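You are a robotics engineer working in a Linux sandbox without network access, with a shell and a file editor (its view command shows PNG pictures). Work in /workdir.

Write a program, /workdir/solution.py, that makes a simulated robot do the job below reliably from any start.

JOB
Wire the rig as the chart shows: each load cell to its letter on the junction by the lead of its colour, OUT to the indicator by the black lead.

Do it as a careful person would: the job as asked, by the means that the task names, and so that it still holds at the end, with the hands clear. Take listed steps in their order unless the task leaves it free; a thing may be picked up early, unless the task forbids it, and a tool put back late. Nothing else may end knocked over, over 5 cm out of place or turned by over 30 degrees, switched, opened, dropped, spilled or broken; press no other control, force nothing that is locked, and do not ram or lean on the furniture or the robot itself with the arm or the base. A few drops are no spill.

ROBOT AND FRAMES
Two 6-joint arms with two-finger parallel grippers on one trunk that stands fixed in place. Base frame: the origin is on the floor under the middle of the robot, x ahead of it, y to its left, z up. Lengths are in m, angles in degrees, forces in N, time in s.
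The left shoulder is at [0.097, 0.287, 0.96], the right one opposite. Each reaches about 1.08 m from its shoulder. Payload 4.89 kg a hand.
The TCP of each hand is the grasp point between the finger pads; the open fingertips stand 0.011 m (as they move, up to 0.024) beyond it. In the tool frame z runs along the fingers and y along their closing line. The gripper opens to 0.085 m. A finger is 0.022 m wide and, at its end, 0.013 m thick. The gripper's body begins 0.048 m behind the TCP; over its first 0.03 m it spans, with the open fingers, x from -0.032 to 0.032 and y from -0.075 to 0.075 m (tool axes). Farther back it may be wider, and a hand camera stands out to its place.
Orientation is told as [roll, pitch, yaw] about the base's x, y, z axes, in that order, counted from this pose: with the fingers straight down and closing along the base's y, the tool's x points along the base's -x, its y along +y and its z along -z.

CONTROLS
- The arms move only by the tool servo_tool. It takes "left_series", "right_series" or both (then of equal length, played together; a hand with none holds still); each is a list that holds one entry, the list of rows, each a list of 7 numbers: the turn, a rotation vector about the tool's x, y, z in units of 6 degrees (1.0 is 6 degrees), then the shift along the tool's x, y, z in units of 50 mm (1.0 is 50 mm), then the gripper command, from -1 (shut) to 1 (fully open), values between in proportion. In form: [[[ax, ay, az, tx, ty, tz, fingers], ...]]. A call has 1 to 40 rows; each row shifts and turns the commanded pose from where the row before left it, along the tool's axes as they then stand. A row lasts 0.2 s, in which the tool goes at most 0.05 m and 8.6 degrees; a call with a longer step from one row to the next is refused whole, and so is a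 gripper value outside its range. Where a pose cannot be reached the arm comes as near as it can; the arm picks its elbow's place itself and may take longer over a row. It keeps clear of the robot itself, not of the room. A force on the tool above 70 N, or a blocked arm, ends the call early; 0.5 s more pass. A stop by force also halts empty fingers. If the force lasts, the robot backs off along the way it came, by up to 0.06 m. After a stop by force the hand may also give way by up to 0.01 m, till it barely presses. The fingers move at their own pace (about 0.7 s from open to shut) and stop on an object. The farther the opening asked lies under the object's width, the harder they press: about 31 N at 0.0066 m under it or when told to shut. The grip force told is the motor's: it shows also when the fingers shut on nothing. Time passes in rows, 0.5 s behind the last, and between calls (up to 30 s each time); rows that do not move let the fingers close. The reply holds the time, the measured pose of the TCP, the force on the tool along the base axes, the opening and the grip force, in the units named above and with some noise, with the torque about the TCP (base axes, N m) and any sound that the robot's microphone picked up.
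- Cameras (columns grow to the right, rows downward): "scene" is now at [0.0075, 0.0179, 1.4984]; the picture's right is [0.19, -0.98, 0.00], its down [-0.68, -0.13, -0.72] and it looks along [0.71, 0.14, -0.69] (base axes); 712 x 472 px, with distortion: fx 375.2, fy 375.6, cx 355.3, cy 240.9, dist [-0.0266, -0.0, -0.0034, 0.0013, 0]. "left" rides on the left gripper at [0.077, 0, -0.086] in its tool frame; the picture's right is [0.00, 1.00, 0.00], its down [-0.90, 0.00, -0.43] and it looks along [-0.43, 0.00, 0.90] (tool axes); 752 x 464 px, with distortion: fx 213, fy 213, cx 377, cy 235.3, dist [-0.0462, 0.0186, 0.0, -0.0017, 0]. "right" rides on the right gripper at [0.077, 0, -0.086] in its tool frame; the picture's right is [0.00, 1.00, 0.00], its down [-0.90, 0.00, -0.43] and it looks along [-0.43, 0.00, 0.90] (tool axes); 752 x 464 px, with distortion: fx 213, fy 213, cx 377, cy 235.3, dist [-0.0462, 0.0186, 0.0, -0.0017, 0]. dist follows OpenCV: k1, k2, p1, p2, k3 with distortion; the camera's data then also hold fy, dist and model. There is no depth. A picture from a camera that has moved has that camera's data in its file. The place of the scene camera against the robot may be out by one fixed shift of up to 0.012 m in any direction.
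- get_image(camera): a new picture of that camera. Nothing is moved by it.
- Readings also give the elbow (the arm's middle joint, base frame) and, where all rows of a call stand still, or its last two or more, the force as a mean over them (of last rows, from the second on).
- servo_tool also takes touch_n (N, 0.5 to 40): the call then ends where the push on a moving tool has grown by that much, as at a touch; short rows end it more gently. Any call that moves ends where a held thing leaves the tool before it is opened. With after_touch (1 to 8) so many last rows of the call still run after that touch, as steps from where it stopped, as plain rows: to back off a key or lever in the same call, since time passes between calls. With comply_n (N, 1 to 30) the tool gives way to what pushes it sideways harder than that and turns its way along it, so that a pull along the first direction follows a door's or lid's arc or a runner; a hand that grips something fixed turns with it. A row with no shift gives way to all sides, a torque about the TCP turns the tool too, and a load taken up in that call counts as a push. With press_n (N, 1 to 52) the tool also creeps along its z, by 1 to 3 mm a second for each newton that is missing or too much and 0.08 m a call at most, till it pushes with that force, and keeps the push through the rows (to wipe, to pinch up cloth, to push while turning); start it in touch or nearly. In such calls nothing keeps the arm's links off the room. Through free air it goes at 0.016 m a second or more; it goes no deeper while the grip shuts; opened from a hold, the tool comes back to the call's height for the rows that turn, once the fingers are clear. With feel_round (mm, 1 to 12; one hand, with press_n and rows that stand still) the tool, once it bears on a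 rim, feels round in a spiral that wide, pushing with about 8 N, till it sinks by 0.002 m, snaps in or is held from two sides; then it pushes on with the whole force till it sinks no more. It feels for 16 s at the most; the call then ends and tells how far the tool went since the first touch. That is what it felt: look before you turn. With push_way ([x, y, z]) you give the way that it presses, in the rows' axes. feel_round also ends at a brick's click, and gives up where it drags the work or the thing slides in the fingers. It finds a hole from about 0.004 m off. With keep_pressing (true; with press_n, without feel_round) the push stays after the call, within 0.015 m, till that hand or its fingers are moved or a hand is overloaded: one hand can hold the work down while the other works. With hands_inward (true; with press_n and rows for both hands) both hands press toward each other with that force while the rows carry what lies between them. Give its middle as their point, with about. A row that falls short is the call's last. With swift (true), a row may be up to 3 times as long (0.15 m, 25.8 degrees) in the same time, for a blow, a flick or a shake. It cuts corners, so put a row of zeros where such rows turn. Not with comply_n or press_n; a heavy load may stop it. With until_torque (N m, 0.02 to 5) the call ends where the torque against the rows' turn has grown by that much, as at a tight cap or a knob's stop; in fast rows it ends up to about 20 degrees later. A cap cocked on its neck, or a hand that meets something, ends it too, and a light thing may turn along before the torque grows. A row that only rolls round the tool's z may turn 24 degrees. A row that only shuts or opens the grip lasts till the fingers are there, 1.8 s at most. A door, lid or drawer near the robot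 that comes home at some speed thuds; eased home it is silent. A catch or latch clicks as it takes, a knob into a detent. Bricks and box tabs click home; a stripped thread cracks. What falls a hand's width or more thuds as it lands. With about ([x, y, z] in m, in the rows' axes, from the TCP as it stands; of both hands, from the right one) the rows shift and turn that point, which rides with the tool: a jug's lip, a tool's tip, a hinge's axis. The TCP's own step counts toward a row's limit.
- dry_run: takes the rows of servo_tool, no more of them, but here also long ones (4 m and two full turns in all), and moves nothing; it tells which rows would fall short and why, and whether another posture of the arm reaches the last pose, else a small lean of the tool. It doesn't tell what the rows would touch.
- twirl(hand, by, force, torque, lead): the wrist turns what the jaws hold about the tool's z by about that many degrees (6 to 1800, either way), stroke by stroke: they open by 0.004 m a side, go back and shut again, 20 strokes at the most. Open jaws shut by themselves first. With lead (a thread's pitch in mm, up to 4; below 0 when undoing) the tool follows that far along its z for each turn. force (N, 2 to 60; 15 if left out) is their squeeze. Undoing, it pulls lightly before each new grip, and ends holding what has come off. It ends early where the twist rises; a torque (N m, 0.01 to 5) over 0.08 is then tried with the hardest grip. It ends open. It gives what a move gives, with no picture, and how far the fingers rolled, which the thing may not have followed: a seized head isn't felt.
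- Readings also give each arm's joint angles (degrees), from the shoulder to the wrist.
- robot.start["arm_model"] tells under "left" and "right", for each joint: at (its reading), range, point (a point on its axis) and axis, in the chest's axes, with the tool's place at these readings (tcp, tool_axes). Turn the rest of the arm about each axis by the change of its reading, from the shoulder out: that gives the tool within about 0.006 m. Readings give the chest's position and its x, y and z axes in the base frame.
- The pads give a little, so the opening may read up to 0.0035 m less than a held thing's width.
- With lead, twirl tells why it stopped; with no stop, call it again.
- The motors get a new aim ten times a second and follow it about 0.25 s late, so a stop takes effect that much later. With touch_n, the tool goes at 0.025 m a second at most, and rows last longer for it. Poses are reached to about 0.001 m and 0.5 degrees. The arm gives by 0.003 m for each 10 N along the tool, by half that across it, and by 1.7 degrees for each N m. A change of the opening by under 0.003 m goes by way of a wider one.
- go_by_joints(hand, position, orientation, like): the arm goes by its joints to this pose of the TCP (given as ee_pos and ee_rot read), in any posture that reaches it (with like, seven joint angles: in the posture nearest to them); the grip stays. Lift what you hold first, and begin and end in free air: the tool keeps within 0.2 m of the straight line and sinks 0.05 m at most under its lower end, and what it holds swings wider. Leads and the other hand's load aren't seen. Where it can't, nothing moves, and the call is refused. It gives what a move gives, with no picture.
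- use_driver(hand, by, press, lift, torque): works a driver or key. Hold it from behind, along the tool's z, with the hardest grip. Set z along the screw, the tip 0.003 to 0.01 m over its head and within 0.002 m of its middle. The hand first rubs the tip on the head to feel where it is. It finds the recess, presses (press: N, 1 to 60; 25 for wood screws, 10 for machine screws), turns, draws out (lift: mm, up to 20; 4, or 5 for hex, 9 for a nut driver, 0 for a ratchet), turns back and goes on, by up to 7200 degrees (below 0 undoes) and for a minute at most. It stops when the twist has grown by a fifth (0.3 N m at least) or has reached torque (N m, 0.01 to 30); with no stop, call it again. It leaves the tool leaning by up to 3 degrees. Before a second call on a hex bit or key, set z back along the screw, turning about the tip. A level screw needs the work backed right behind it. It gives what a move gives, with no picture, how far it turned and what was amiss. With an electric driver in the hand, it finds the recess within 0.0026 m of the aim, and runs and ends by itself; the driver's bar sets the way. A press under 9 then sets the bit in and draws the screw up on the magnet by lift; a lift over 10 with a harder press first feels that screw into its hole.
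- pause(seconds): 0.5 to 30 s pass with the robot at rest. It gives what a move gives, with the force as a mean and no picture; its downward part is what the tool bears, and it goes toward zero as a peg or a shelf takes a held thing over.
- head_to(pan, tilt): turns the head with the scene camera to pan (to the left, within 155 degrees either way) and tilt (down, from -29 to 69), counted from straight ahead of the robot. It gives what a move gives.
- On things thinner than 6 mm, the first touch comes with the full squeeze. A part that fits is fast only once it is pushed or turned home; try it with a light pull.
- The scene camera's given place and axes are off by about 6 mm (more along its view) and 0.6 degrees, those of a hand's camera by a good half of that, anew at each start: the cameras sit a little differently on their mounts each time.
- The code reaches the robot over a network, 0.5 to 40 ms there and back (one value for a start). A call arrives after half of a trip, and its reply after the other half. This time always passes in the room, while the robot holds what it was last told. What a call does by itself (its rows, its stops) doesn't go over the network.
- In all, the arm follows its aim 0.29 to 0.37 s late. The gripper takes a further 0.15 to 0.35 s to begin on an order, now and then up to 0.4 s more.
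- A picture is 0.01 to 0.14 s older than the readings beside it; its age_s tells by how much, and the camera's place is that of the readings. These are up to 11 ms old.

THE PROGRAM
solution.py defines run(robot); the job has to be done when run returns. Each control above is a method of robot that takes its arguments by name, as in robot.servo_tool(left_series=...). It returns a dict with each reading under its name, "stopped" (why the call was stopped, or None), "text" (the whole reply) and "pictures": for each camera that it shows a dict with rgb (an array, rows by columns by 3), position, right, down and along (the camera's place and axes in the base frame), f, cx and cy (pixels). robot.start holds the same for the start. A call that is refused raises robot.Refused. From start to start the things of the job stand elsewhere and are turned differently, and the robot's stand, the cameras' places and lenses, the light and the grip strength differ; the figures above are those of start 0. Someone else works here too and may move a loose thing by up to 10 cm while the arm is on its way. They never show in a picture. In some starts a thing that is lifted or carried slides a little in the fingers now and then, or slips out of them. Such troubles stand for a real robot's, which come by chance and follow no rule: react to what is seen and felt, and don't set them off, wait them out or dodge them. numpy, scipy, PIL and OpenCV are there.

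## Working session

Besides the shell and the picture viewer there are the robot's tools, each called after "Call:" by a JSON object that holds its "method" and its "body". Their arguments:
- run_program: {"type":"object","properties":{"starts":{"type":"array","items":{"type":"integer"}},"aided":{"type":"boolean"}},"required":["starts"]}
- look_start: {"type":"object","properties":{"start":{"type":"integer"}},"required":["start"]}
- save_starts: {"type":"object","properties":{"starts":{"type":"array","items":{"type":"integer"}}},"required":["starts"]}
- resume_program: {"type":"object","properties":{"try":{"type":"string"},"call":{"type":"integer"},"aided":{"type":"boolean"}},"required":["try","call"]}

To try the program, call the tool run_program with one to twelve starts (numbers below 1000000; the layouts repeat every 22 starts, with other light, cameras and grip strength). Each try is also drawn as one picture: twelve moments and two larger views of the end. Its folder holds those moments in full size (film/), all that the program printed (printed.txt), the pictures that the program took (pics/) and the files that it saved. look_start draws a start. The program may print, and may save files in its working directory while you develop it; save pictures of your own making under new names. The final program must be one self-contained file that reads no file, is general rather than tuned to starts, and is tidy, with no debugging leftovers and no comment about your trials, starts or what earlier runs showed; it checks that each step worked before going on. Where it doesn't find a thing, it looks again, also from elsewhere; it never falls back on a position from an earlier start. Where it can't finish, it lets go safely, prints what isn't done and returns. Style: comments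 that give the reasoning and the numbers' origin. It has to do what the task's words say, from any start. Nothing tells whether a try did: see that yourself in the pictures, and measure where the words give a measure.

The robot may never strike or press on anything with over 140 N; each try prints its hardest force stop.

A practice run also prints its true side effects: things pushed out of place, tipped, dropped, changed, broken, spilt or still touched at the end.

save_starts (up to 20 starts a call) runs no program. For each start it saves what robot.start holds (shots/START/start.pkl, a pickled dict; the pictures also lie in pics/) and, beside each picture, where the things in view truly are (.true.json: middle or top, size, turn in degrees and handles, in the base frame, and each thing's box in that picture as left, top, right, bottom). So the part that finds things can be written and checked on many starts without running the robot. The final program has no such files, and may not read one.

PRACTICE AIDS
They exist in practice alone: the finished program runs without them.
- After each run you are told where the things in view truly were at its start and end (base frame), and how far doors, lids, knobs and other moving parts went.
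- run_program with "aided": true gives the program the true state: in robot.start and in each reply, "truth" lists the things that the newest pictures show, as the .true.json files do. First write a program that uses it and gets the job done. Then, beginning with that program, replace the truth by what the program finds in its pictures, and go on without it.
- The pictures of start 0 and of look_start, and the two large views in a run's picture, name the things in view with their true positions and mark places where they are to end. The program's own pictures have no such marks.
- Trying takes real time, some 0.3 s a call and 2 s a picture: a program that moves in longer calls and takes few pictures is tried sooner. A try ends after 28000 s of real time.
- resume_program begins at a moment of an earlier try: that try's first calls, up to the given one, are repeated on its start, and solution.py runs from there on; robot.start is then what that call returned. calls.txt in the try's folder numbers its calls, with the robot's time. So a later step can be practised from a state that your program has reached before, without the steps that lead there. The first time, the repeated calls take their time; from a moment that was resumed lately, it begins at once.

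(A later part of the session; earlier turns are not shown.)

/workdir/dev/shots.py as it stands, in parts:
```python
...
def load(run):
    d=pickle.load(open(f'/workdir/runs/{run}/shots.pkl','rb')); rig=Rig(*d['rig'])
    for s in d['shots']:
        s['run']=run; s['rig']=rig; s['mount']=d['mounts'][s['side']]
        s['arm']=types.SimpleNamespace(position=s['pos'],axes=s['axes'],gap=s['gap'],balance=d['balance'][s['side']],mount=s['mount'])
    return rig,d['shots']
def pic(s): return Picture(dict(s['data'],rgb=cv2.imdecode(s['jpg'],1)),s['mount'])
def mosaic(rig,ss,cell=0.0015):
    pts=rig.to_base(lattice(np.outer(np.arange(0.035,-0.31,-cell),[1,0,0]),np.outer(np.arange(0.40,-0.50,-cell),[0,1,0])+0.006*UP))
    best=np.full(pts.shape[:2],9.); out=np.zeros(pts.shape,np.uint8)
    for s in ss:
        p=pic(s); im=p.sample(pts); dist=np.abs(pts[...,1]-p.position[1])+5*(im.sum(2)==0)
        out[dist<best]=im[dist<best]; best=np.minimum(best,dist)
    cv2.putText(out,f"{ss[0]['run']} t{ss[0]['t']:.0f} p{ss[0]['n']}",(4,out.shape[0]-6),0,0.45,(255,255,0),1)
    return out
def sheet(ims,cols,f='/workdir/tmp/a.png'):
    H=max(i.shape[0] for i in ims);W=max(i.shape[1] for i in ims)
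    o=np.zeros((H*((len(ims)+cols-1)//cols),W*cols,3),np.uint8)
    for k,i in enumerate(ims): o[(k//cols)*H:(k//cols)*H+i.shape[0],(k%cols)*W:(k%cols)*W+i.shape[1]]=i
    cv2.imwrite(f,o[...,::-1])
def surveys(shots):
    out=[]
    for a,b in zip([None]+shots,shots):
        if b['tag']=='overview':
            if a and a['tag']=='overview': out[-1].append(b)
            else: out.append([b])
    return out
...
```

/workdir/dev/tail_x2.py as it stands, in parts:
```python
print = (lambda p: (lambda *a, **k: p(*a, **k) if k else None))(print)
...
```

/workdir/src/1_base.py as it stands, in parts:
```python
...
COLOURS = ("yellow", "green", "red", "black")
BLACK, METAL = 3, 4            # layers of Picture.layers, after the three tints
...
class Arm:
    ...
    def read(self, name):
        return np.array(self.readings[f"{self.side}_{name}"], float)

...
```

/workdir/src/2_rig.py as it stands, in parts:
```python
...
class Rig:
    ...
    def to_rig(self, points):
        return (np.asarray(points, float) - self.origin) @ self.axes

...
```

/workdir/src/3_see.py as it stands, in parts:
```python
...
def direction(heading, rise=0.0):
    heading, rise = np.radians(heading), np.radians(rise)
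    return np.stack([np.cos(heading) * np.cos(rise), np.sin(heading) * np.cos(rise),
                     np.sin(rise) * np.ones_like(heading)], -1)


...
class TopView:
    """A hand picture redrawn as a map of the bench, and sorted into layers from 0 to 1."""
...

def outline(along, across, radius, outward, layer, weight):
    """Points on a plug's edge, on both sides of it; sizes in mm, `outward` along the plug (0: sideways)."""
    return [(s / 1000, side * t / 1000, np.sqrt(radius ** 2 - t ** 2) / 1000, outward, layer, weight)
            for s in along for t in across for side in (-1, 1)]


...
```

View /workdir/tmp/a.png

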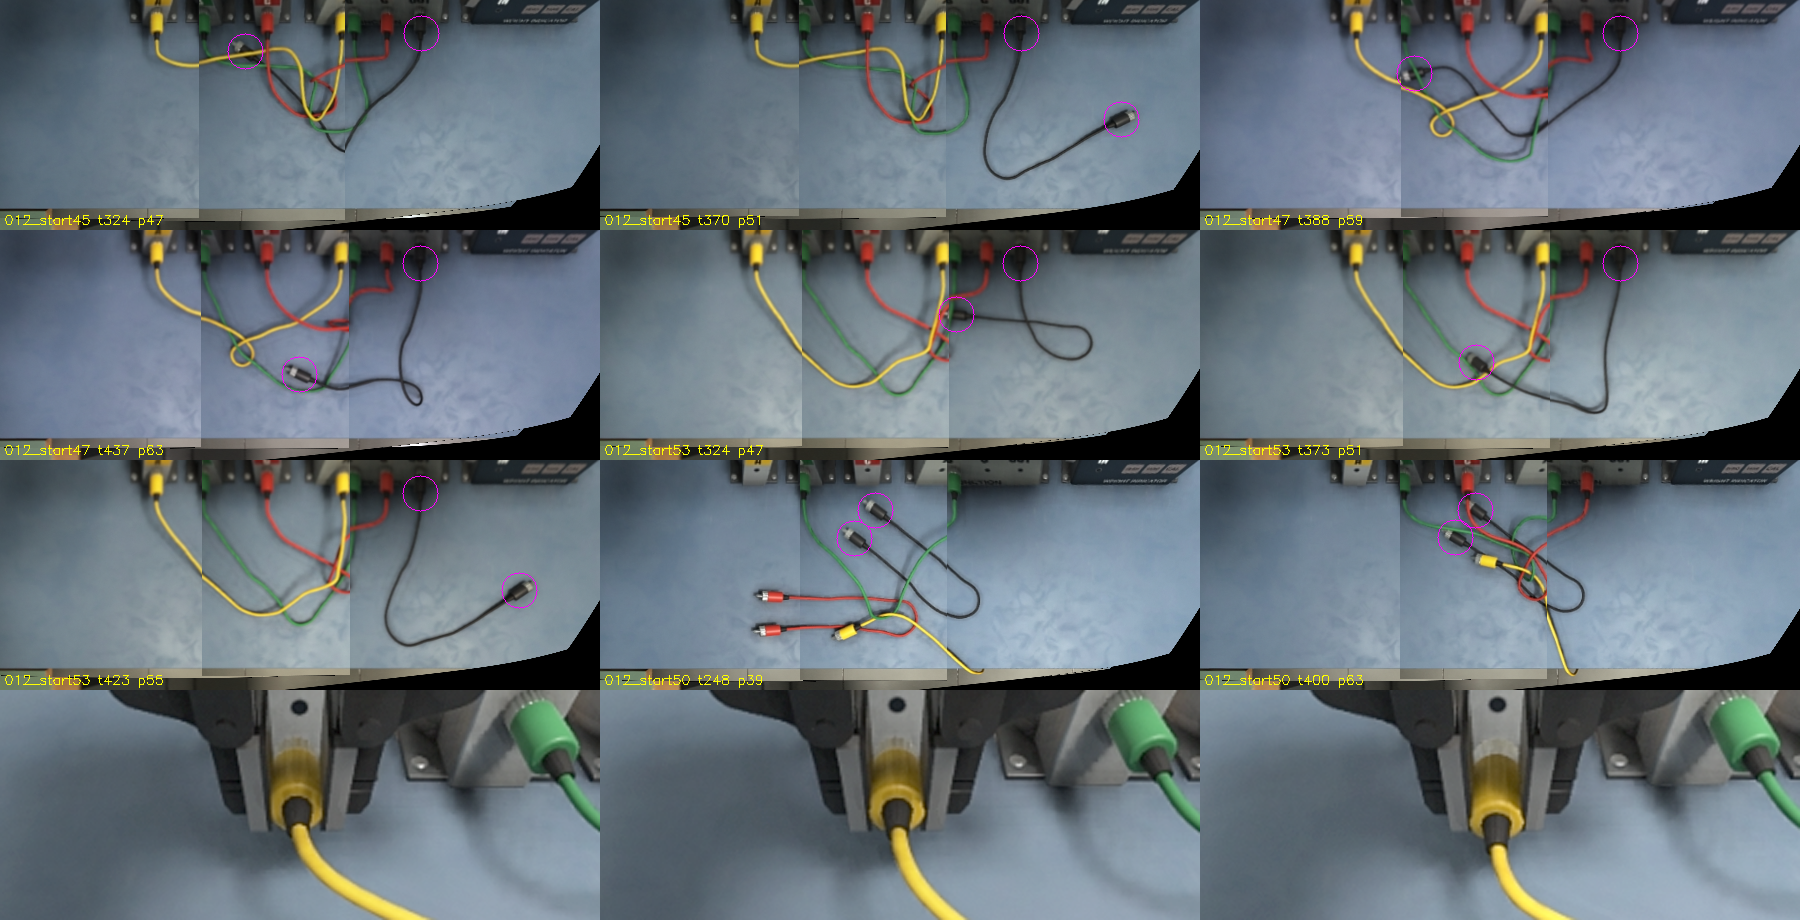

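```bash
cd /workdir && grep -h "XX" runs/012_*/log.txt | grep "alone\|way" | cut -c20-140
python3 - <<'E'
s=open('src/3_see.py').read()
s=s.replace('''def outline(along''','''def lies_over(views):
    """For each pair of leads, on how many mm² the first one is seen to cross over the second.

    At a crossing the lower cable shows before and behind a pixel of the upper one, in line.
    """
    area = np.zeros((METAL, METAL))
    for view in views:
        near = (view.points[..., 0] < -0.01) & (abs(view.points[..., 1] - view.camera[1]) < 0.22)
        cables = (view.layers[..., :METAL] > 0.55) & near[..., None]
        thick = cv2.dilate(cables.astype(np.uint8), np.ones((2, 2), np.uint8))
        bridged = np.zeros_like(cables)
        for heading in range(0, 180, 10):
            steps = np.rint(np.outer([-16, -13, -10, -7, 7, 10, 13, 16], direction(heading)[:2]) * 0.001 / view.cell)
            kernel = np.zeros((2 * int(abs(steps).max()) + 1,) * 2, np.uint8)
            kernel[tuple((steps.astype(int) + len(kernel) // 2).T)] = 1
            bridged |= cv2.erode(thick, kernel, borderValue=0) > 0
        core = cv2.erode(cables.astype(np.uint8), np.ones((2, 2), np.uint8))
        area = np.maximum(area, np.einsum("ija,ijb->ab", core.astype(float), bridged & (thick == 0)) * (view.cell / 0.001) ** 2)
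    return area


def outline(along''')
open('src/3_see.py','w').write(s)
E
cat > tmp/t14.py <<'E'
import sys,time; sys.path.insert(0,'dev')
from shots import *
ims=[]
runs=sorted([r.split('/')[1] for r in glob.glob('runs/01[12]_*')],key=lambda r:int(r.split('start')[1])%22)
seen=set()
for run in runs:
    n=int(run.split('start')[1])%22
    rig,shots=load(run); S=surveys(shots)[0]
    V=[TopView(pic(s),rig,s['arm'],[-0.14,rig.to_rig(s['pos'])[1]],np.array([0.18,0.28]),0.001) for s in S]
    t=time.time(); A=lies_over(V)
    print(n,[(COLOURS[a][0]+'/'+COLOURS[b][0],int(A[a,b])) for a in range(4) for b in range(4) if A[a,b]>0],round(time.time()-t,2))
    if n not in seen and n not in (0,3,15,10,8,14,11): ims.append(mosaic(rig,S))
    seen.add(n)
sheet(ims,3)
E
python3 tmp/t14.py
```

```text
connect something is in the fingers' way gap 26.8 at [-74. 115.  32.]
connect the fingers did not close on the plug alone gap 7.0 at [-185.  -59.   26.]
connect something is in the fingers' way gap 27.2 at [-162.  -40.   28.]
 connect the fingers did not close on the plug alone gap 7.8 at [-217.   20.   29.]
 connect something is in the fingers' way gap 26.4 at [-46.  14.  40.]
connect the fingers did not close on the plug alone gap 6.8 at [-55.  68.  30.]
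connect the fingers did not close on the plug alone gap 7.8 at [-105.  -85.   27.]
connect the fingers did not close on the plug alone gap 7.8 at [-82. -94.  28.]
connect the fingers did not close on the plug alone gap 7.9 at [ -57. -105.   27.]
0 [('y/g', 49), ('y/b', 2), ('r/b', 9), ('b/y', 44), ('b/g', 26), ('b/r', 60)] 0.18
0 [('y/g', 44), ('y/b', 2), ('r/b', 2), ('b/y', 43), ('b/g', 14), ('b/r', 73)] 0.22
1 [('y/b', 5), ('r/b', 15), ('b/y', 37), ('b/g', 58), ('b/r', 65)] 0.19
2 [('y/b', 5), ('r/b', 9), ('b/y', 66), ('b/g', 14), ('b/r', 96)] 0.14
3 [('y/b', 7), ('r/b', 12), ('b/y', 60), ('b/g', 42), ('b/r', 69)] 0.19
3 [('y/b', 5), ('r/b', 7), ('b/y', 64), ('b/g', 12), ('b/r', 53)] 0.18
4 [('y/b', 22), ('r/b', 9), ('b/y', 55), ('b/g', 17), ('b/r', 56)] 0.17
6 [('y/b', 14), ('r/b', 1), ('b/y', 60), ('b/g', 29), ('b/r', 80)] 0.19
7 [('y/b', 5), ('r/b', 3), ('b/y', 60), ('b/g', 23), ('b/r', 67)] 0.17
8 [('r/b', 10), ('b/y', 63), ('b/g', 25), ('b/r', 54)] 0.17
9 [('r/b', 16), ('b/y', 59), ('b/g', 1), ('b/r', 85)] 0.16
10 [('y/g', 40), ('g/y', 6), ('r/b', 2), ('b/y', 57), ('b/g', 32), ('b/r', 78)] 0.17
11 [('y/b', 8), ('r/b', 9), ('b/y', 61), ('b/r', 79)] 0.13
14 [('y/b', 30), ('r/b', 6), ('b/y', 44), ('b/g', 36), ('b/r', 71)] 0.16
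15 [('y/g', 3), ('y/b', 26), ('g/y', 3), ('g/b', 2), ('b/y', 38), ('b/g', 30), ('b/r', 76)] 0.1
19 [('y/g', 13), ('y/b', 7), ('g/y', 5), ('r/b', 26), ('b/y', 60), ('b/g', 31), ('b/r', 86)] 0.11
```

View /workdir/tmp/a.png

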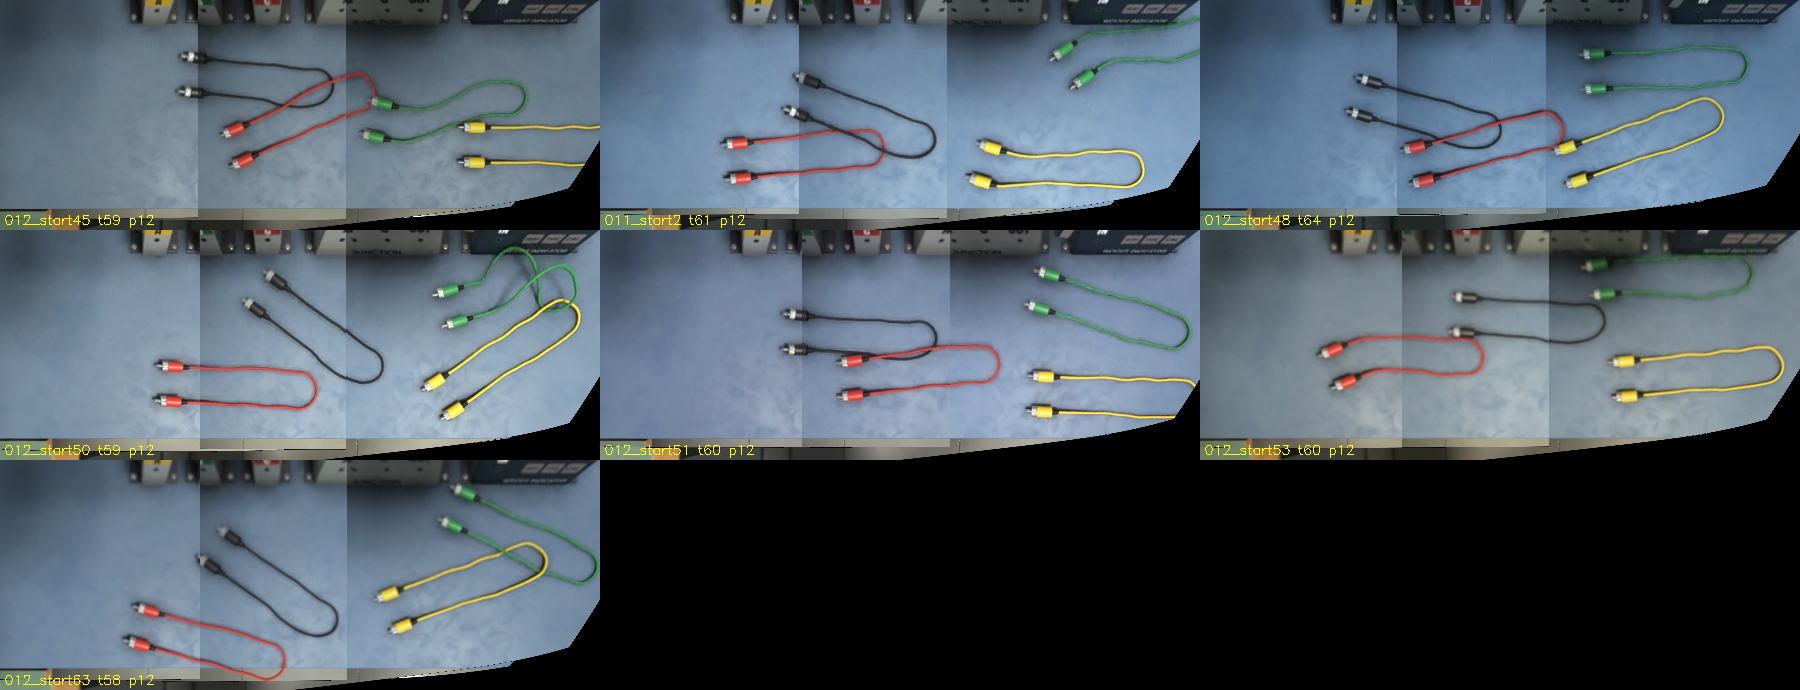

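```bash
cd /workdir && wc -l src/* dev/* && cat src/1_base.py
```

```text
  194 src/1_base.py
  153 src/2_rig.py
  202 src/3_see.py
  126 src/4_grasp.py
  357 src/5_job.py
   42 dev/base.py
    2 dev/build.sh
   43 dev/cam.py
   55 dev/log.py
   17 dev/sheet.py
   37 dev/shots.py
   18 dev/sum.sh
   44 dev/tail_survey.py
   33 dev/tail_x1.py
   16 dev/tail_x2.py
 1339 total
"""Wires the three-cell weighing rig."""
import itertools
from dataclasses import dataclass

import cv2
import numpy as np
from scipy import ndimage
from scipy.optimize import least_squares
from scipy.spatial.transform import Rotation

# ------------------------------------------------------------------ the parts
# Sizes in m, measured with the calibrated hand cameras.  Rig frame: origin on
# the table under the third cell's socket, x into the rig's front, y to the left.
SOCKET_Y = np.array([0.170, 0.085, 0.0, -0.099, -0.143, -0.187, -0.231, -0.335])
SOCKET_NAMES = ("the left cell", "the middle cell", "the right cell",
                "junction A", "junction B", "junction C", "OUT", "the indicator")
OUT, INDICATOR = 6, 7
SOCKET_Z = 0.040
TAG_Z = 0.060                  # middle of a cell's colour tag
BENCH_Z = 0.74                 # usual bench height: only a first guess, then measured
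COLOURS = ("yellow", "green", "red", "black")
BLACK, METAL = 3, 4            # layers of Picture.layers, after the three tints
UP = np.array([0.0, 0.0, 1.0])
FINGERS_DOWN = np.diag([-1.0, 1.0, -1.0])
FULL_GAP = 0.085


class Trouble(Exception):
    """The job cannot go on."""


class Setback(Exception):
    """A step did not work out; the hand lets go, and the bench is looked at anew."""


def unit(v):
    return v / np.linalg.norm(v, axis=-1, keepdims=True)


def wrap(degrees):
    return (degrees + 180) % 360 - 180


def turn(axes, *degrees):
    return Rotation.from_euler(axes, degrees if len(axes) > 1 else degrees[0], degrees=True).as_matrix()


def tool_axes(heading, lean=0.0, roll=0.0, rise=0.0):
    """Tool axes for something long that points along `heading` and `rise`s.

    The fingers close across it, point forward by `lean` and are rolled about it.
    """
    return turn("ZYX", heading, -rise, roll) @ turn("y", -lean) @ FINGERS_DOWN


def ramp(values, low, high):
    return np.clip((values - low) / (high - low), 0, 1)


# -------------------------------------------------------------------- pictures
class Picture:
    """A picture with its camera; `mount` is the camera's shift and turn on its holder."""

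    def __init__(self, data, mount=np.zeros(6)):
        self.data = data
        self.rgb = np.ascontiguousarray(data["rgb"])
        axes = np.stack([data["right"], data["down"], data["along"]], 1)
        self.position = data["position"] + axes @ mount[:3]
        self.axes = axes @ Rotation.from_rotvec(mount[3:]).as_matrix()

    def project(self, points):
        """Pixels of base points; far outside the picture for those that are not before the lens."""
        d = self.data
        c = (points - self.position) @ self.axes
        depth = np.maximum(c[..., 2], 1e-6)
        x, y = c[..., 0] / depth, c[..., 1] / depth
        r = x * x + y * y
        k1, k2, p1, p2, k3 = d.get("dist", np.zeros(5))
        s = 1 + r * (k1 + r * (k2 + r * k3))
        u = d["f"] * (x * s + 2 * p1 * x * y + p2 * (r + 2 * x * x)) + d["cx"]
        v = d.get("fy", d["f"]) * (y * s + 2 * p2 * x * y + p1 * (r + 2 * y * y)) + d["cy"]
        # Beyond 68 degrees off the axis (r > 6) the lens model folds back.
        return np.where((r < 6)[..., None], np.stack([u, v], -1), -1e3)

    def sample(self, points, image=None):
        """The picture's (or a layer's) values at an array of points; 0 outside it."""
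        uv = self.project(points).astype(np.float32)
        image = self.rgb if image is None else image
        flat = uv.reshape(-1, uv.shape[-2], 2)
        values = cv2.remap(image, flat[..., 0], flat[..., 1], cv2.INTER_LINEAR)
        return values.reshape(uv.shape[:-1] + image.shape[2:])


def tints(rgb):
    """How yellow, green and red each pixel is; 1 is a tag's or a plug's full colour."""
    r, g, b = np.moveaxis(rgb.astype(np.float32), -1, 0)
    total = r + g + b + 30     # the 30 keeps the grain of dark pixels from looking coloured
    return np.stack([(np.minimum(r, g) - b) / 0.30, (g - np.maximum(r, b)) / 0.20,
                     (r - np.maximum(g, b)) / 0.42], -1) / total[..., None]


def lattice(first, second):
    """All sums of a row of `first` and a row of `second`, as a 2-d array of points."""
    return np.asarray(first)[:, None] + np.asarray(second)[None]


# ------------------------------------------------------------------------ arms
class Arm:
    """One arm: its readings, its reach, its moves and its camera."""

    def __init__(self, robot, side, readings):
        self.robot, self.side, self.readings = robot, side, readings
        self.mount = np.zeros(6)
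        self.balance = np.ones(3)  # gains that take the colour cast out of its camera
        self.gap = FULL_GAP        # the opening last asked for
        self.heard = ""
        model = robot.start["arm_model"][side]
        point, axis = np.array(model["point"]), np.array(model["axis"])
        self.base = np.array(robot.start["chest position"]) + point[0]

        def in_plane(v):
            return np.linalg.norm(v - (v @ axis[1]) * axis[1])
        self.length = in_plane(point[3] - point[1]) + in_plane(point[4] - point[3])
        self.sideways = (point[5] - point[0]) @ axis[1]
        self.wrist_link = in_plane(point[6] - point[5] - ((point[6] - point[5]) @ axis[6]) * axis[6])
        self.hand_link = abs((np.array(model["tcp"]) - point[5]) @ axis[6])

    def read(self, name):
        return np.array(self.readings[f"{self.side}_{name}"], float)

    @property
    def position(self):
        return self.read("ee_pos")

    @property
    def axes(self):
        return turn("xyz", *self.read("ee_rot")) @ FINGERS_DOWN

    def posture(self, position, axes):
        """The arm's bearing (degrees) at a tool pose, and how far (m) it is from stretched out."""
        wrist = position - self.hand_link * axes[:, 2] - self.base
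        bearing = np.arctan2(wrist[1], wrist[0]) - np.arcsin(self.sideways / np.hypot(*wrist[:2]))
        across = np.array([-np.sin(bearing), np.cos(bearing), 0])
        forearm_end = wrist - self.sideways * across - self.wrist_link * unit(np.cross(axes[:, 2], across))
        return np.degrees(bearing), self.length - np.linalg.norm(forearm_end)

    def angles(self, position, axes):
        """Roll, pitch and yaw, the yaw counted the way round that the last joint can go."""
        roll, pitch, yaw = Rotation.from_matrix(axes @ FINGERS_DOWN).as_euler("xyz", degrees=True)
        bearing = self.posture(position, axes)[0]
        return np.array([roll, pitch, bearing + wrap(yaw - bearing)])

    def reaches(self, position, axes):
        """Within 12 mm of stretched out the elbow moves wildly; the last joint ends at 175 degrees."""
        bearing, spare = self.posture(position, axes)
        return spare > 0.012 and abs(self.angles(position, axes)[2] - bearing) < 165

    def note(self, reply):
        self.readings.update({k: v for k, v in reply.items() if k.startswith(("left_", "right_"))})
        self.heard += " " + str(reply.get("heard") or "")
        return reply["stopped"]

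    def move(self, *poses, gap=None, step=0.045, still=0, **options):
        """Goes through (position, axes) poses in rows of `step`; returns why it stopped, if it did."""
        if gap is not None:
            self.gap = gap
        fingers = float(np.clip(2 * self.gap / FULL_GAP - 1, -1, 1))
        position, axes = self.position, self.axes
        rows = []
        for goal, goal_axes in poses:
            start, first, last = position, self.angles(position, axes), self.angles(goal, goal_axes)
            count = int(max(np.linalg.norm(goal - start) / step, np.abs(last - first).sum() / 8)) + 1
            for share in np.arange(1, count + 1) / count:
                there = start + share * (goal - start)
                new = turn("xyz", *(first + share * (last - first))) @ FINGERS_DOWN
                spin = np.degrees(Rotation.from_matrix(axes.T @ new).as_rotvec())
                rows.append([*(spin / 6).tolist(), *((there - position) @ axes / 0.05).tolist(), fingers])
                position, axes = there, new
        rows += [[0.0] * 6 + [fingers]] * still
        for i in range(0, len(rows), 40):
            stopped = self.note(self.robot.servo_tool(**{self.side + "_series": [rows[i:i + 40]]}, **options))
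            if stopped:
                return stopped
        return None

    def set_gap(self, gap):
        self.move(gap=gap, still=1)

    def look(self):
        """A picture lags its readings by up to 0.14 s, so the arm first comes to rest."""
        self.note(self.robot.pause(seconds=0.5))
        return Picture(self.robot.get_image(camera=self.side)["pictures"][self.side], self.mount)
```

```bash
cd /workdir && cat src/2_rig.py src/3_see.py
```

```text
# --------------------------------------------------------------------- the rig
@dataclass
class Rig:
    origin: np.ndarray
    yaw: float

    def __post_init__(self):
        self.axes = turn("z", self.yaw)

    def to_base(self, points):
        return self.origin + np.asarray(points, float) @ self.axes.T

    def to_rig(self, points):
        return (np.asarray(points, float) - self.origin) @ self.axes

    def socket(self, index):
        return self.to_base([0, SOCKET_Y[index], SOCKET_Z])

    def pose(self, point, heading=0.0, lean=0.0, roll=0.0):
        return self.to_base(point), tool_axes(self.yaw + heading, lean, roll)


def spot_rig(picture):
    """The rig, to about 2 cm, in the head camera's picture, or None.

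    Seen from above at the height of their tops, the cells are three patches of
    different colours with bare gaps, the junction is light and the indicator dark.
    """
    cell = 0.004
    xs, ys = np.arange(0.5, 1.25, cell), np.arange(-0.7, 1.0, cell)
    level = BENCH_Z + 0.07
    top = picture.sample(lattice(np.outer(xs, [1, 0, 0]), np.outer(ys, [0, 1, 0]) + level * UP))
    colour = cv2.blur(np.clip(tints(top), 0, 1), (7, 9))
    vivid, grey = colour.max(2), top.astype(np.float32).mean(2)
    light = np.minimum(grey / np.percentile(grey[grey > 0], 70), 1)
    best, rig = 3.3, None      # the rig in full view scores about 4.5, the bare room about 2.5
    for yaw in range(-30, 31, 2):
        axes = turn("z", yaw)[:2, :2]

        def at(layer, x, y):
            down, right = axes @ [x, y] / cell
            return cv2.warpAffine(layer, np.array([[1, 0, right], [0, 1, down]]), layer.shape[1::-1],
                                  flags=cv2.INTER_LINEAR | cv2.WARP_INVERSE_MAP)
        tags = np.array([at(colour, 0.002, y) for y in SOCKET_Y[:3]])
        score = tags.max(3).sum(0) + tags.max(0).sum(2)
        score -= sum(at(vivid, 0.002, y) for y in np.arange(-0.5, 3) * SOCKET_Y[1])
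        for y in SOCKET_Y[3:7]:
            score += 0.3 * (at(light, 0.008, y) - at(light, -0.016, y)) + 0.2 * at(light, 0.03, y)
        score -= 0.2 * sum(at(light, 0, SOCKET_Y[INDICATOR] - y) for y in (0.025, 0.065, 0.095))
        i, j = np.unravel_index(score.argmax(), score.shape)
        if score[i, j] > best:
            best, rig = score[i, j], Rig(np.array([xs[i], ys[j], BENCH_Z]), float(yaw))
    return rig


def front_view(picture, rig, y, half_width, half_height, cell):
    """The rig's front around socket height as if seen square on, with the point of each pixel."""
    across, down = (np.arange(-round(h / cell), round(h / cell) + 1) * cell for h in (half_width, half_height))
    points = rig.to_base(lattice(np.outer(SOCKET_Z - down, UP), np.outer(y - across, [0, 1, 0])))
    return picture.sample(points, picture.rgb.astype(np.float32).mean(2)), points


def hole_match(grey, cell, dark_front=False):
    """Likeness (up to 1) to a socket: a dark 6.4 mm dot or, on a dark front, its bright rim."""
    n = int(0.0075 / cell)
    radius = np.hypot(*np.mgrid[-n:n + 1, -n:n + 1]) * cell
    if dark_front:
        pattern = np.exp(-((radius - 0.0038) / 0.0009) ** 2) - 0.3 * (radius < 0.0028)
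    else:
        pattern = ramp(radius, 0.0027, 0.0037)
    return np.pad(cv2.matchTemplate(grey, pattern.astype(np.float32), cv2.TM_CCOEFF_NORMED), n)


def match_row(picture, rig):
    """Shifts and turns a rough rig till its row of sockets lies on a hand picture's dots; or None."""
    cell, half_width, half_height = 0.001, 0.32, 0.06
    middle = SOCKET_Y[:INDICATOR].mean()
    match = hole_match(front_view(picture, rig, middle, half_width, half_height, cell)[0], cell)
    camera = rig.to_rig(picture.position)
    shifts = np.array(list(itertools.product(np.arange(-0.04, 0.04, 0.002), np.arange(-0.03, 0.03, 0.0015),
                                             np.arange(-0.024, 0.024, 0.0015)))) + [0, middle, 0]
    best, found = 0.7, None    # mean likeness of the best five of the seven dots
    for yaw in np.arange(-6, 6.1, 0.75):
        along = turn("z", yaw)[:, 1]
        sights = lattice(shifts, np.outer(SOCKET_Y[:INDICATOR] - middle, along) + SOCKET_Z * UP) - camera
        on_front = camera - sights * camera[0] / sights[..., :1]
        rows = np.rint((SOCKET_Z + half_height - on_front[..., 2]) / cell).astype(int)
        columns = np.rint((middle + half_width - on_front[..., 1]) / cell).astype(int)
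        scores = np.sort(match[rows.clip(0, len(match) - 1), columns.clip(0, match.shape[1] - 1)])[:, 2:].mean(1)
        if scores.max() > best:
            best, found = scores.max(), Rig(rig.to_base(shifts[scores.argmax()] - middle * along), rig.yaw + yaw)
    return found


def find_hole(picture, rig, index, within):
    """The pixel of an empty socket within so far of where the rig has it, or None."""
    sight = rig.socket(index) - picture.position
    if unit(sight) @ rig.axes[:, 0] < 0.55 or np.linalg.norm(sight) > 0.36:
        return None            # too slanted or too small (under 4 pixels) to be exact
    cell = 0.0004
    grey, points = front_view(picture, rig, SOCKET_Y[index], within + 0.0075, within + 0.0075, cell)
    match = hole_match(grey, cell, index == INDICATOR)
    i, j = np.unravel_index(match.argmax(), match.shape)
    if match[i, j] < (0.75 if index == INDICATOR else 0.88):
        return None

    def summit(a, b, c):
        return np.clip((a - c) / (2 * (a - 2 * b + c)), -0.5, 0.5)
    point = (points[i, j] + summit(*match[i - 1:i + 2, j]) * (points[1, 0] - points[0, 0])
             + summit(*match[i, j - 1:j + 2]) * (points[0, 1] - points[0, 0]))
    return picture.project(point)


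def colour_balance(picture, rig):
    """Gains that make the junction's bare front, below its sockets, grey."""
    front = lattice(np.outer(np.arange(0.024, 0.034, 0.002), UP), np.outer(np.linspace(*SOCKET_Y[[3, OUT]]), [0, 1, 0]))
    grey = np.median(picture.sample(rig.to_base(front)), (0, 1)) + 1.0
    return np.clip(grey.mean() / grey, 0.8, 1.25)


def calibrate(views, rig):
    """Fits the rig's place and both cameras' mounts to the sockets seen in (arm, picture) views.

    A mount's error turns with the hand while the sockets stay, so views from
    hands turned different ways tell the two apart.
    """
    arms = list(dict.fromkeys(arm for arm, _ in views))
    for within in (0.012, 0.004):
        seen = []
        for arm, picture in views:
            picture = Picture(picture.data, arm.mount)
            holes = {k: find_hole(picture, rig, k, within) for k in range(len(SOCKET_Y))}
            holes = {k: pixel for k, pixel in holes.items() if pixel is not None}
            if holes:
                seen.append((arms.index(arm), picture.data, list(holes), np.array(list(holes.values()))))
        if not seen:
            return rig, 0, np.inf

        def misses(x):
            trial, mounts = Rig(x[:3], np.degrees(x[3])), x[4:].reshape(-1, 6)
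            sockets = np.array([trial.socket(k) for k in range(len(SOCKET_Y))])
            pixels = [Picture(data, mounts[a]).project(sockets[ks]) - uv for a, data, ks, uv in seen]
            # A dot is good to 0.15 pixels; a mount is off by about 4 mm and 0.4 degrees.
            return np.concatenate([np.ravel(np.vstack(pixels)) / 0.15, np.ravel(mounts / np.repeat([0.004, 0.007], 3))])
        start = np.concatenate([rig.origin, [np.radians(rig.yaw)]] + [arm.mount for arm in arms])
        fit = least_squares(misses, start, loss="soft_l1", f_scale=2, x_scale=0.001)
        rig = Rig(fit.x[:3], np.degrees(fit.x[3]))
        for arm, mount in zip(arms, fit.x[4:].reshape(-1, 6)):
            arm.mount = mount
    good_views = min(sum(a == i and len(ks) > 2 for a, _, ks, _ in seen) for i in range(len(arms)))
    return rig, good_views, np.median(np.abs(fit.fun[:-6 * len(arms)])) * 0.15


# ----------------------------------------------------------- plugs and cables
# Along a plug, from its middle: black boot -24..-14 mm, coloured body -14..7,
# metal ring 7..15, pin 15..25.  Body and ring are 16 mm thick, the cable 4.
PLUG_RADIUS, BODY_FRONT, RING_FRONT, PIN_TIP = 0.008, 0.007, 0.015, 0.025
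OWN = -1                       # stands for the layer of the plug's own colour


def direction(heading, rise=0.0):
    heading, rise = np.radians(heading), np.radians(rise)
    return np.stack([np.cos(heading) * np.cos(rise), np.sin(heading) * np.cos(rise),
                     np.sin(rise) * np.ones_like(heading)], -1)


def fingertip(gap):
    """How far the fingertips stand beyond the TCP: they swing on 57.5 mm links, from 11 to 24 mm."""
    return np.sqrt(0.0575 ** 2 - (gap / 2 - 0.0055) ** 2) - 0.033


@dataclass
class Plug:
    colour: int
    pose: np.ndarray           # x, y, z in the rig frame, heading and rise of the pin in degrees
    score: float = 0.0
    view: object = None        # the TopView that shows what lies round it

    @property
    def centre(self):
        return self.pose[:3]

    def point(self, along):
        return self.centre + along * direction(*self.pose[3:])


class TopView:
    """A hand picture redrawn as a map of the bench, and sorted into layers from 0 to 1."""

    def __init__(self, picture, rig, arm, middle, half_size, cell):
        self.picture, self.balance = picture, arm.balance
        self.camera, self.cell = rig.to_rig(picture.position), cell
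        self.corner = np.asarray(middle[:2]) - half_size
        xs, ys = (self.corner[i] + np.arange(0, 2 * half_size[i], cell) for i in (0, 1))
        self.points = lattice(np.outer(xs, [1, 0, 0]), np.outer(ys, [0, 1, 0]) + PLUG_RADIUS * UP)
        points = rig.to_base(self.points)
        u, v = np.moveaxis(picture.project(points), -1, 0)
        finger_row = picture.project(arm.position + arm.axes @ [0.013, 0, fingertip(arm.gap) + 0.001])[1]
        self.seen = (u > 0) & (u < picture.rgb.shape[1] - 1) & (v > 0) & (v < finger_row)
        self.rgb = picture.sample(points)
        on_bench = self.seen & (self.points[..., 0] < -0.004)

        # The bare bench under this light and shadow: a median over 5 cm, which no plug can sway.
        skip = max(round(0.002 / cell), 1)
        small, known = self.rgb[::skip, ::skip], on_bench[::skip, ::skip]
        nearest = ndimage.distance_transform_edt(~known, return_distances=False, return_indices=True)
        mirrored = np.clip(2 * nearest - np.indices(known.shape), 0, np.reshape(known.shape, (2, 1, 1)) - 1)
        bench = cv2.medianBlur(small[tuple(np.where(known[tuple(mirrored)], mirrored, nearest))], 25)
        bench = cv2.resize(cv2.blur(bench.astype(np.float32), (3, 3)), self.rgb.shape[1::-1])
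        ratio = (self.rgb + np.float32(5)) / (bench + 5)

        colour = ramp(tints(self.rgb * arm.balance), 0.15, 0.6)
        plain = 1 - colour.max(2)
        # Against the blue bench, black stands out most in blue and metal in red.  A shadow
        # keeps the bench's hue, while on grey things red gains some 35 % on blue.
        grey = ramp(ratio[..., 0] / ratio[..., 2], 1.05, 1.25)
        black = ramp(-ratio[..., 2], -0.9, -0.6) * (0.3 + 0.7 * grey) * plain
        metal = ramp(ratio[..., 0], 1.05, 1.4) * (0.3 + 0.7 * grey) * plain
        self.layers = (np.dstack([colour, black, metal]) * self.seen[..., None]).astype(np.float32)
        self.things = ramp(self.layers[..., :METAL].max(2), 0.4, 0.8)

    def at(self, points, layer):
        """A layer's values where the camera sees these points of the rig frame."""
        image = np.ascontiguousarray(self.layers[..., layer]) if np.ndim(layer) == 0 else layer
        sight = points - self.camera
        flat = (self.camera[:2] + sight[..., :2] * (PLUG_RADIUS - self.camera[2]) / sight[..., 2:] - self.corner)
        flat = (flat / self.cell).astype(np.float32).reshape(-1, flat.shape[-2], 2)
        return cv2.remap(image, flat[..., 1], flat[..., 0], cv2.INTER_LINEAR).reshape(points.shape[:-1])

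    def covers(self, point):
        return self.at(point + 0.022 * direction(np.arange(0, 360, 45.0)), self.seen.astype(np.float32)).min() > 0.5


def lies_over(views):
    """For each pair of leads, on how many mm² the first one is seen to cross over the second.

    At a crossing the lower cable shows before and behind a pixel of the upper one, in line.
    """
    area = np.zeros((METAL, METAL))
    for view in views:
        near = (view.points[..., 0] < -0.01) & (abs(view.points[..., 1] - view.camera[1]) < 0.22)
        cables = (view.layers[..., :METAL] > 0.55) & near[..., None]
        thick = cv2.dilate(cables.astype(np.uint8), np.ones((2, 2), np.uint8))
        bridged = np.zeros_like(cables)
        for heading in range(0, 180, 10):
            steps = np.rint(np.outer([-16, -13, -10, -7, 7, 10, 13, 16], direction(heading)[:2]) * 0.001 / view.cell)
            kernel = np.zeros((2 * int(abs(steps).max()) + 1,) * 2, np.uint8)
            kernel[tuple((steps.astype(int) + len(kernel) // 2).T)] = 1
            bridged |= cv2.erode(thick, kernel, borderValue=0) > 0
        core = cv2.erode(cables.astype(np.uint8), np.ones((2, 2), np.uint8))
        area = np.maximum(area, np.einsum("ija,ijb->ab", core.astype(float), bridged & (thick == 0)) * (view.cell / 0.001) ** 2)
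    return area


def outline(along, across, radius, outward, layer, weight):
    """Points on a plug's edge, on both sides of it; sizes in mm, `outward` along the plug (0: sideways)."""
    return [(s / 1000, side * t / 1000, np.sqrt(radius ** 2 - t ** 2) / 1000, outward, layer, weight)
            for s in along for t in across for side in (-1, 1)]


LYING_EDGES = np.array(
    outline((-11, -8, -5, -2, 1, 4), (8,), 8, 0, OWN, 1) + outline((-14,), (5.2, 6.4), 7.6, -1, OWN, 1)
    + outline((7,), (1, 3.5, 6), 8, 1, OWN, 1) + outline((7,), (1, 3.5, 6), 8, -1, METAL, 1)
    + outline((9.5, 12.5), (8,), 8, 0, METAL, 1) + outline((15,), (4.5, 6.3), 8, 1, METAL, 0.7)
    + outline((21,), (3,), 3, 0, METAL, 0.5) + outline((-19, -22), (3.2,), 3.2, 0, BLACK, 1))


def edge_score(view, colour, poses, edges, margins):
    """For each pose, how much more of the right layer lies inside the plug's outline than outside."""
    axis = direction(poses[:, 3], poses[:, 4])[:, None]
    sight = unit(view.camera - poses[:, None, :3])
    ahead = (sight * axis).sum(-1, keepdims=True)
    top = unit(sight - ahead * axis)
    side, lengthwise = np.cross(top, axis), unit(axis - ahead * sight)
    along, across, height, outward = (edges[None, :, i, None] for i in range(4))
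    # Where an end face is turned to the camera, its far rim is the outline.
    far_rim = (np.abs(along) > 0.01) & (outward * ahead > 0)
    points = poses[:, None, :3] + along * axis + across * side + np.where(far_rim, -height, height) * top
    normal = np.where(outward == 0, np.sign(across) * side, outward * lengthwise)
    score = np.zeros(len(poses))
    for layer in np.unique(edges[:, 4]):
        these = edges[:, 4] == layer
        steps = np.concatenate([-np.array(margins), margins])[:, None, None, None]
        values = view.at(points[:, these] + steps * normal[:, these], colour if layer == OWN else int(layer))
        score -= (np.sign(steps[..., 0]) * values).sum(0) @ edges[these, 5]
    return score / len(margins) / edges[:, 5].sum()


def climb(score, pose, spread, rounds=7):
    """The best pose near this one, by drawing ever closer round the best samples."""
    draws = np.random.default_rng(0)
    spread = np.diag(np.asarray(spread, float))
    for _ in range(rounds):
        poses = np.vstack([pose, pose + draws.normal(size=(250, len(pose))) @ spread])
        scores = score(poses)
        best = poses[np.argsort(-scores)[:25]]
        pose, spread = best[0], 0.3 * spread + 0.7 * np.linalg.qr((best - best[0]) / 5, mode="r")
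    return pose, scores.max()


def plug_score(views, colour, poses, margins=(0.0008, 0.002)):
    return np.mean([edge_score(view, colour, poses, LYING_EDGES, margins) for view in views], 0)


def find_plugs(view, colours):
    """The plugs of these colours that lie on the bench in this view."""
    tries = np.array(list(itertools.product(*[np.arange(-0.006, 0.007, 0.003)] * 2, [0], range(0, 360, 15), [0])))
    tries[:, :3] += 0.003 * direction(tries[:, 3])     # the body's middle is 3 mm behind the plug's
    plugs = []
    for colour in colours:
        width = round(0.011 / view.cell)
        solid = cv2.blur(view.layers[..., colour] * (view.points[..., 0] < 0.004), (width, width))
        solid = cv2.GaussianBlur(solid, (0, 0), 0.002 / view.cell)
        peaks = (solid > 0.55) & (solid == ndimage.maximum_filter(solid, width))
        for point in view.points[peaks][np.argsort(-solid[peaks])[:25]]:
            poses = tries + [*point, 0, 0]
            scores = plug_score([view], colour, poses, (0.003,))
            if scores.max() > 0.25:
                pose, score = climb(lambda p: plug_score([view], colour, p), poses[scores.argmax()],
                                    (0.0015, 0.0015, 1e-9, 7, 1e-9), 4)
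                plugs.append(Plug(colour, pose, score, view))
    return distinct(plugs)


def distinct(plugs):
    """The best of those that are one and the same plug."""
    kept = []
    for plug in sorted(plugs, key=lambda p: -p.score):
        if all(np.linalg.norm(plug.centre - other.centre) > (0.015 if other.colour == plug.colour else 0.01)
               for other in kept):
            kept.append(plug)
    return kept


def ring_shift(picture, balance, colour, centre, axis, most):
    """How far along its axis a plug stands from `centre`, from -14 mm to `most`; None if there is none.

    It is told by the edge between the body and the metal ring.
    """
    sight = picture.position - centre
    top = unit(sight - (sight @ axis) * axis)
    around = np.radians(np.arange(-50, 51, 10))
    skin = PLUG_RADIUS * (np.outer(np.cos(around), top) + np.outer(np.sin(around), np.cross(top, axis)))
    shifts = np.arange(-0.024, most + 0.004, 0.00025)
    rgb = picture.sample(centre + lattice(np.outer(BODY_FRONT + shifts, axis), skin)) * balance
    # A black body has about half the ring's brightness or less, which counts like a full tint.
    body = -np.log(rgb.mean(2) + 5) if colour == BLACK else tints(rgb)[..., colour]
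    profile = np.median(body, 1)
    edges = np.arange(40, len(shifts) - 16)
    sharp = np.array([profile[i - 16:i].mean() - profile[i:i + 16].mean() for i in edges])
    long = np.array([np.median(profile[i - 40:i]) - profile[i:i + 16].mean() for i in edges])
    best = np.argmax(sharp * (long > 0.25))
    return shifts[edges[best]] if min(sharp[best], long[best]) > 0.25 else None
```

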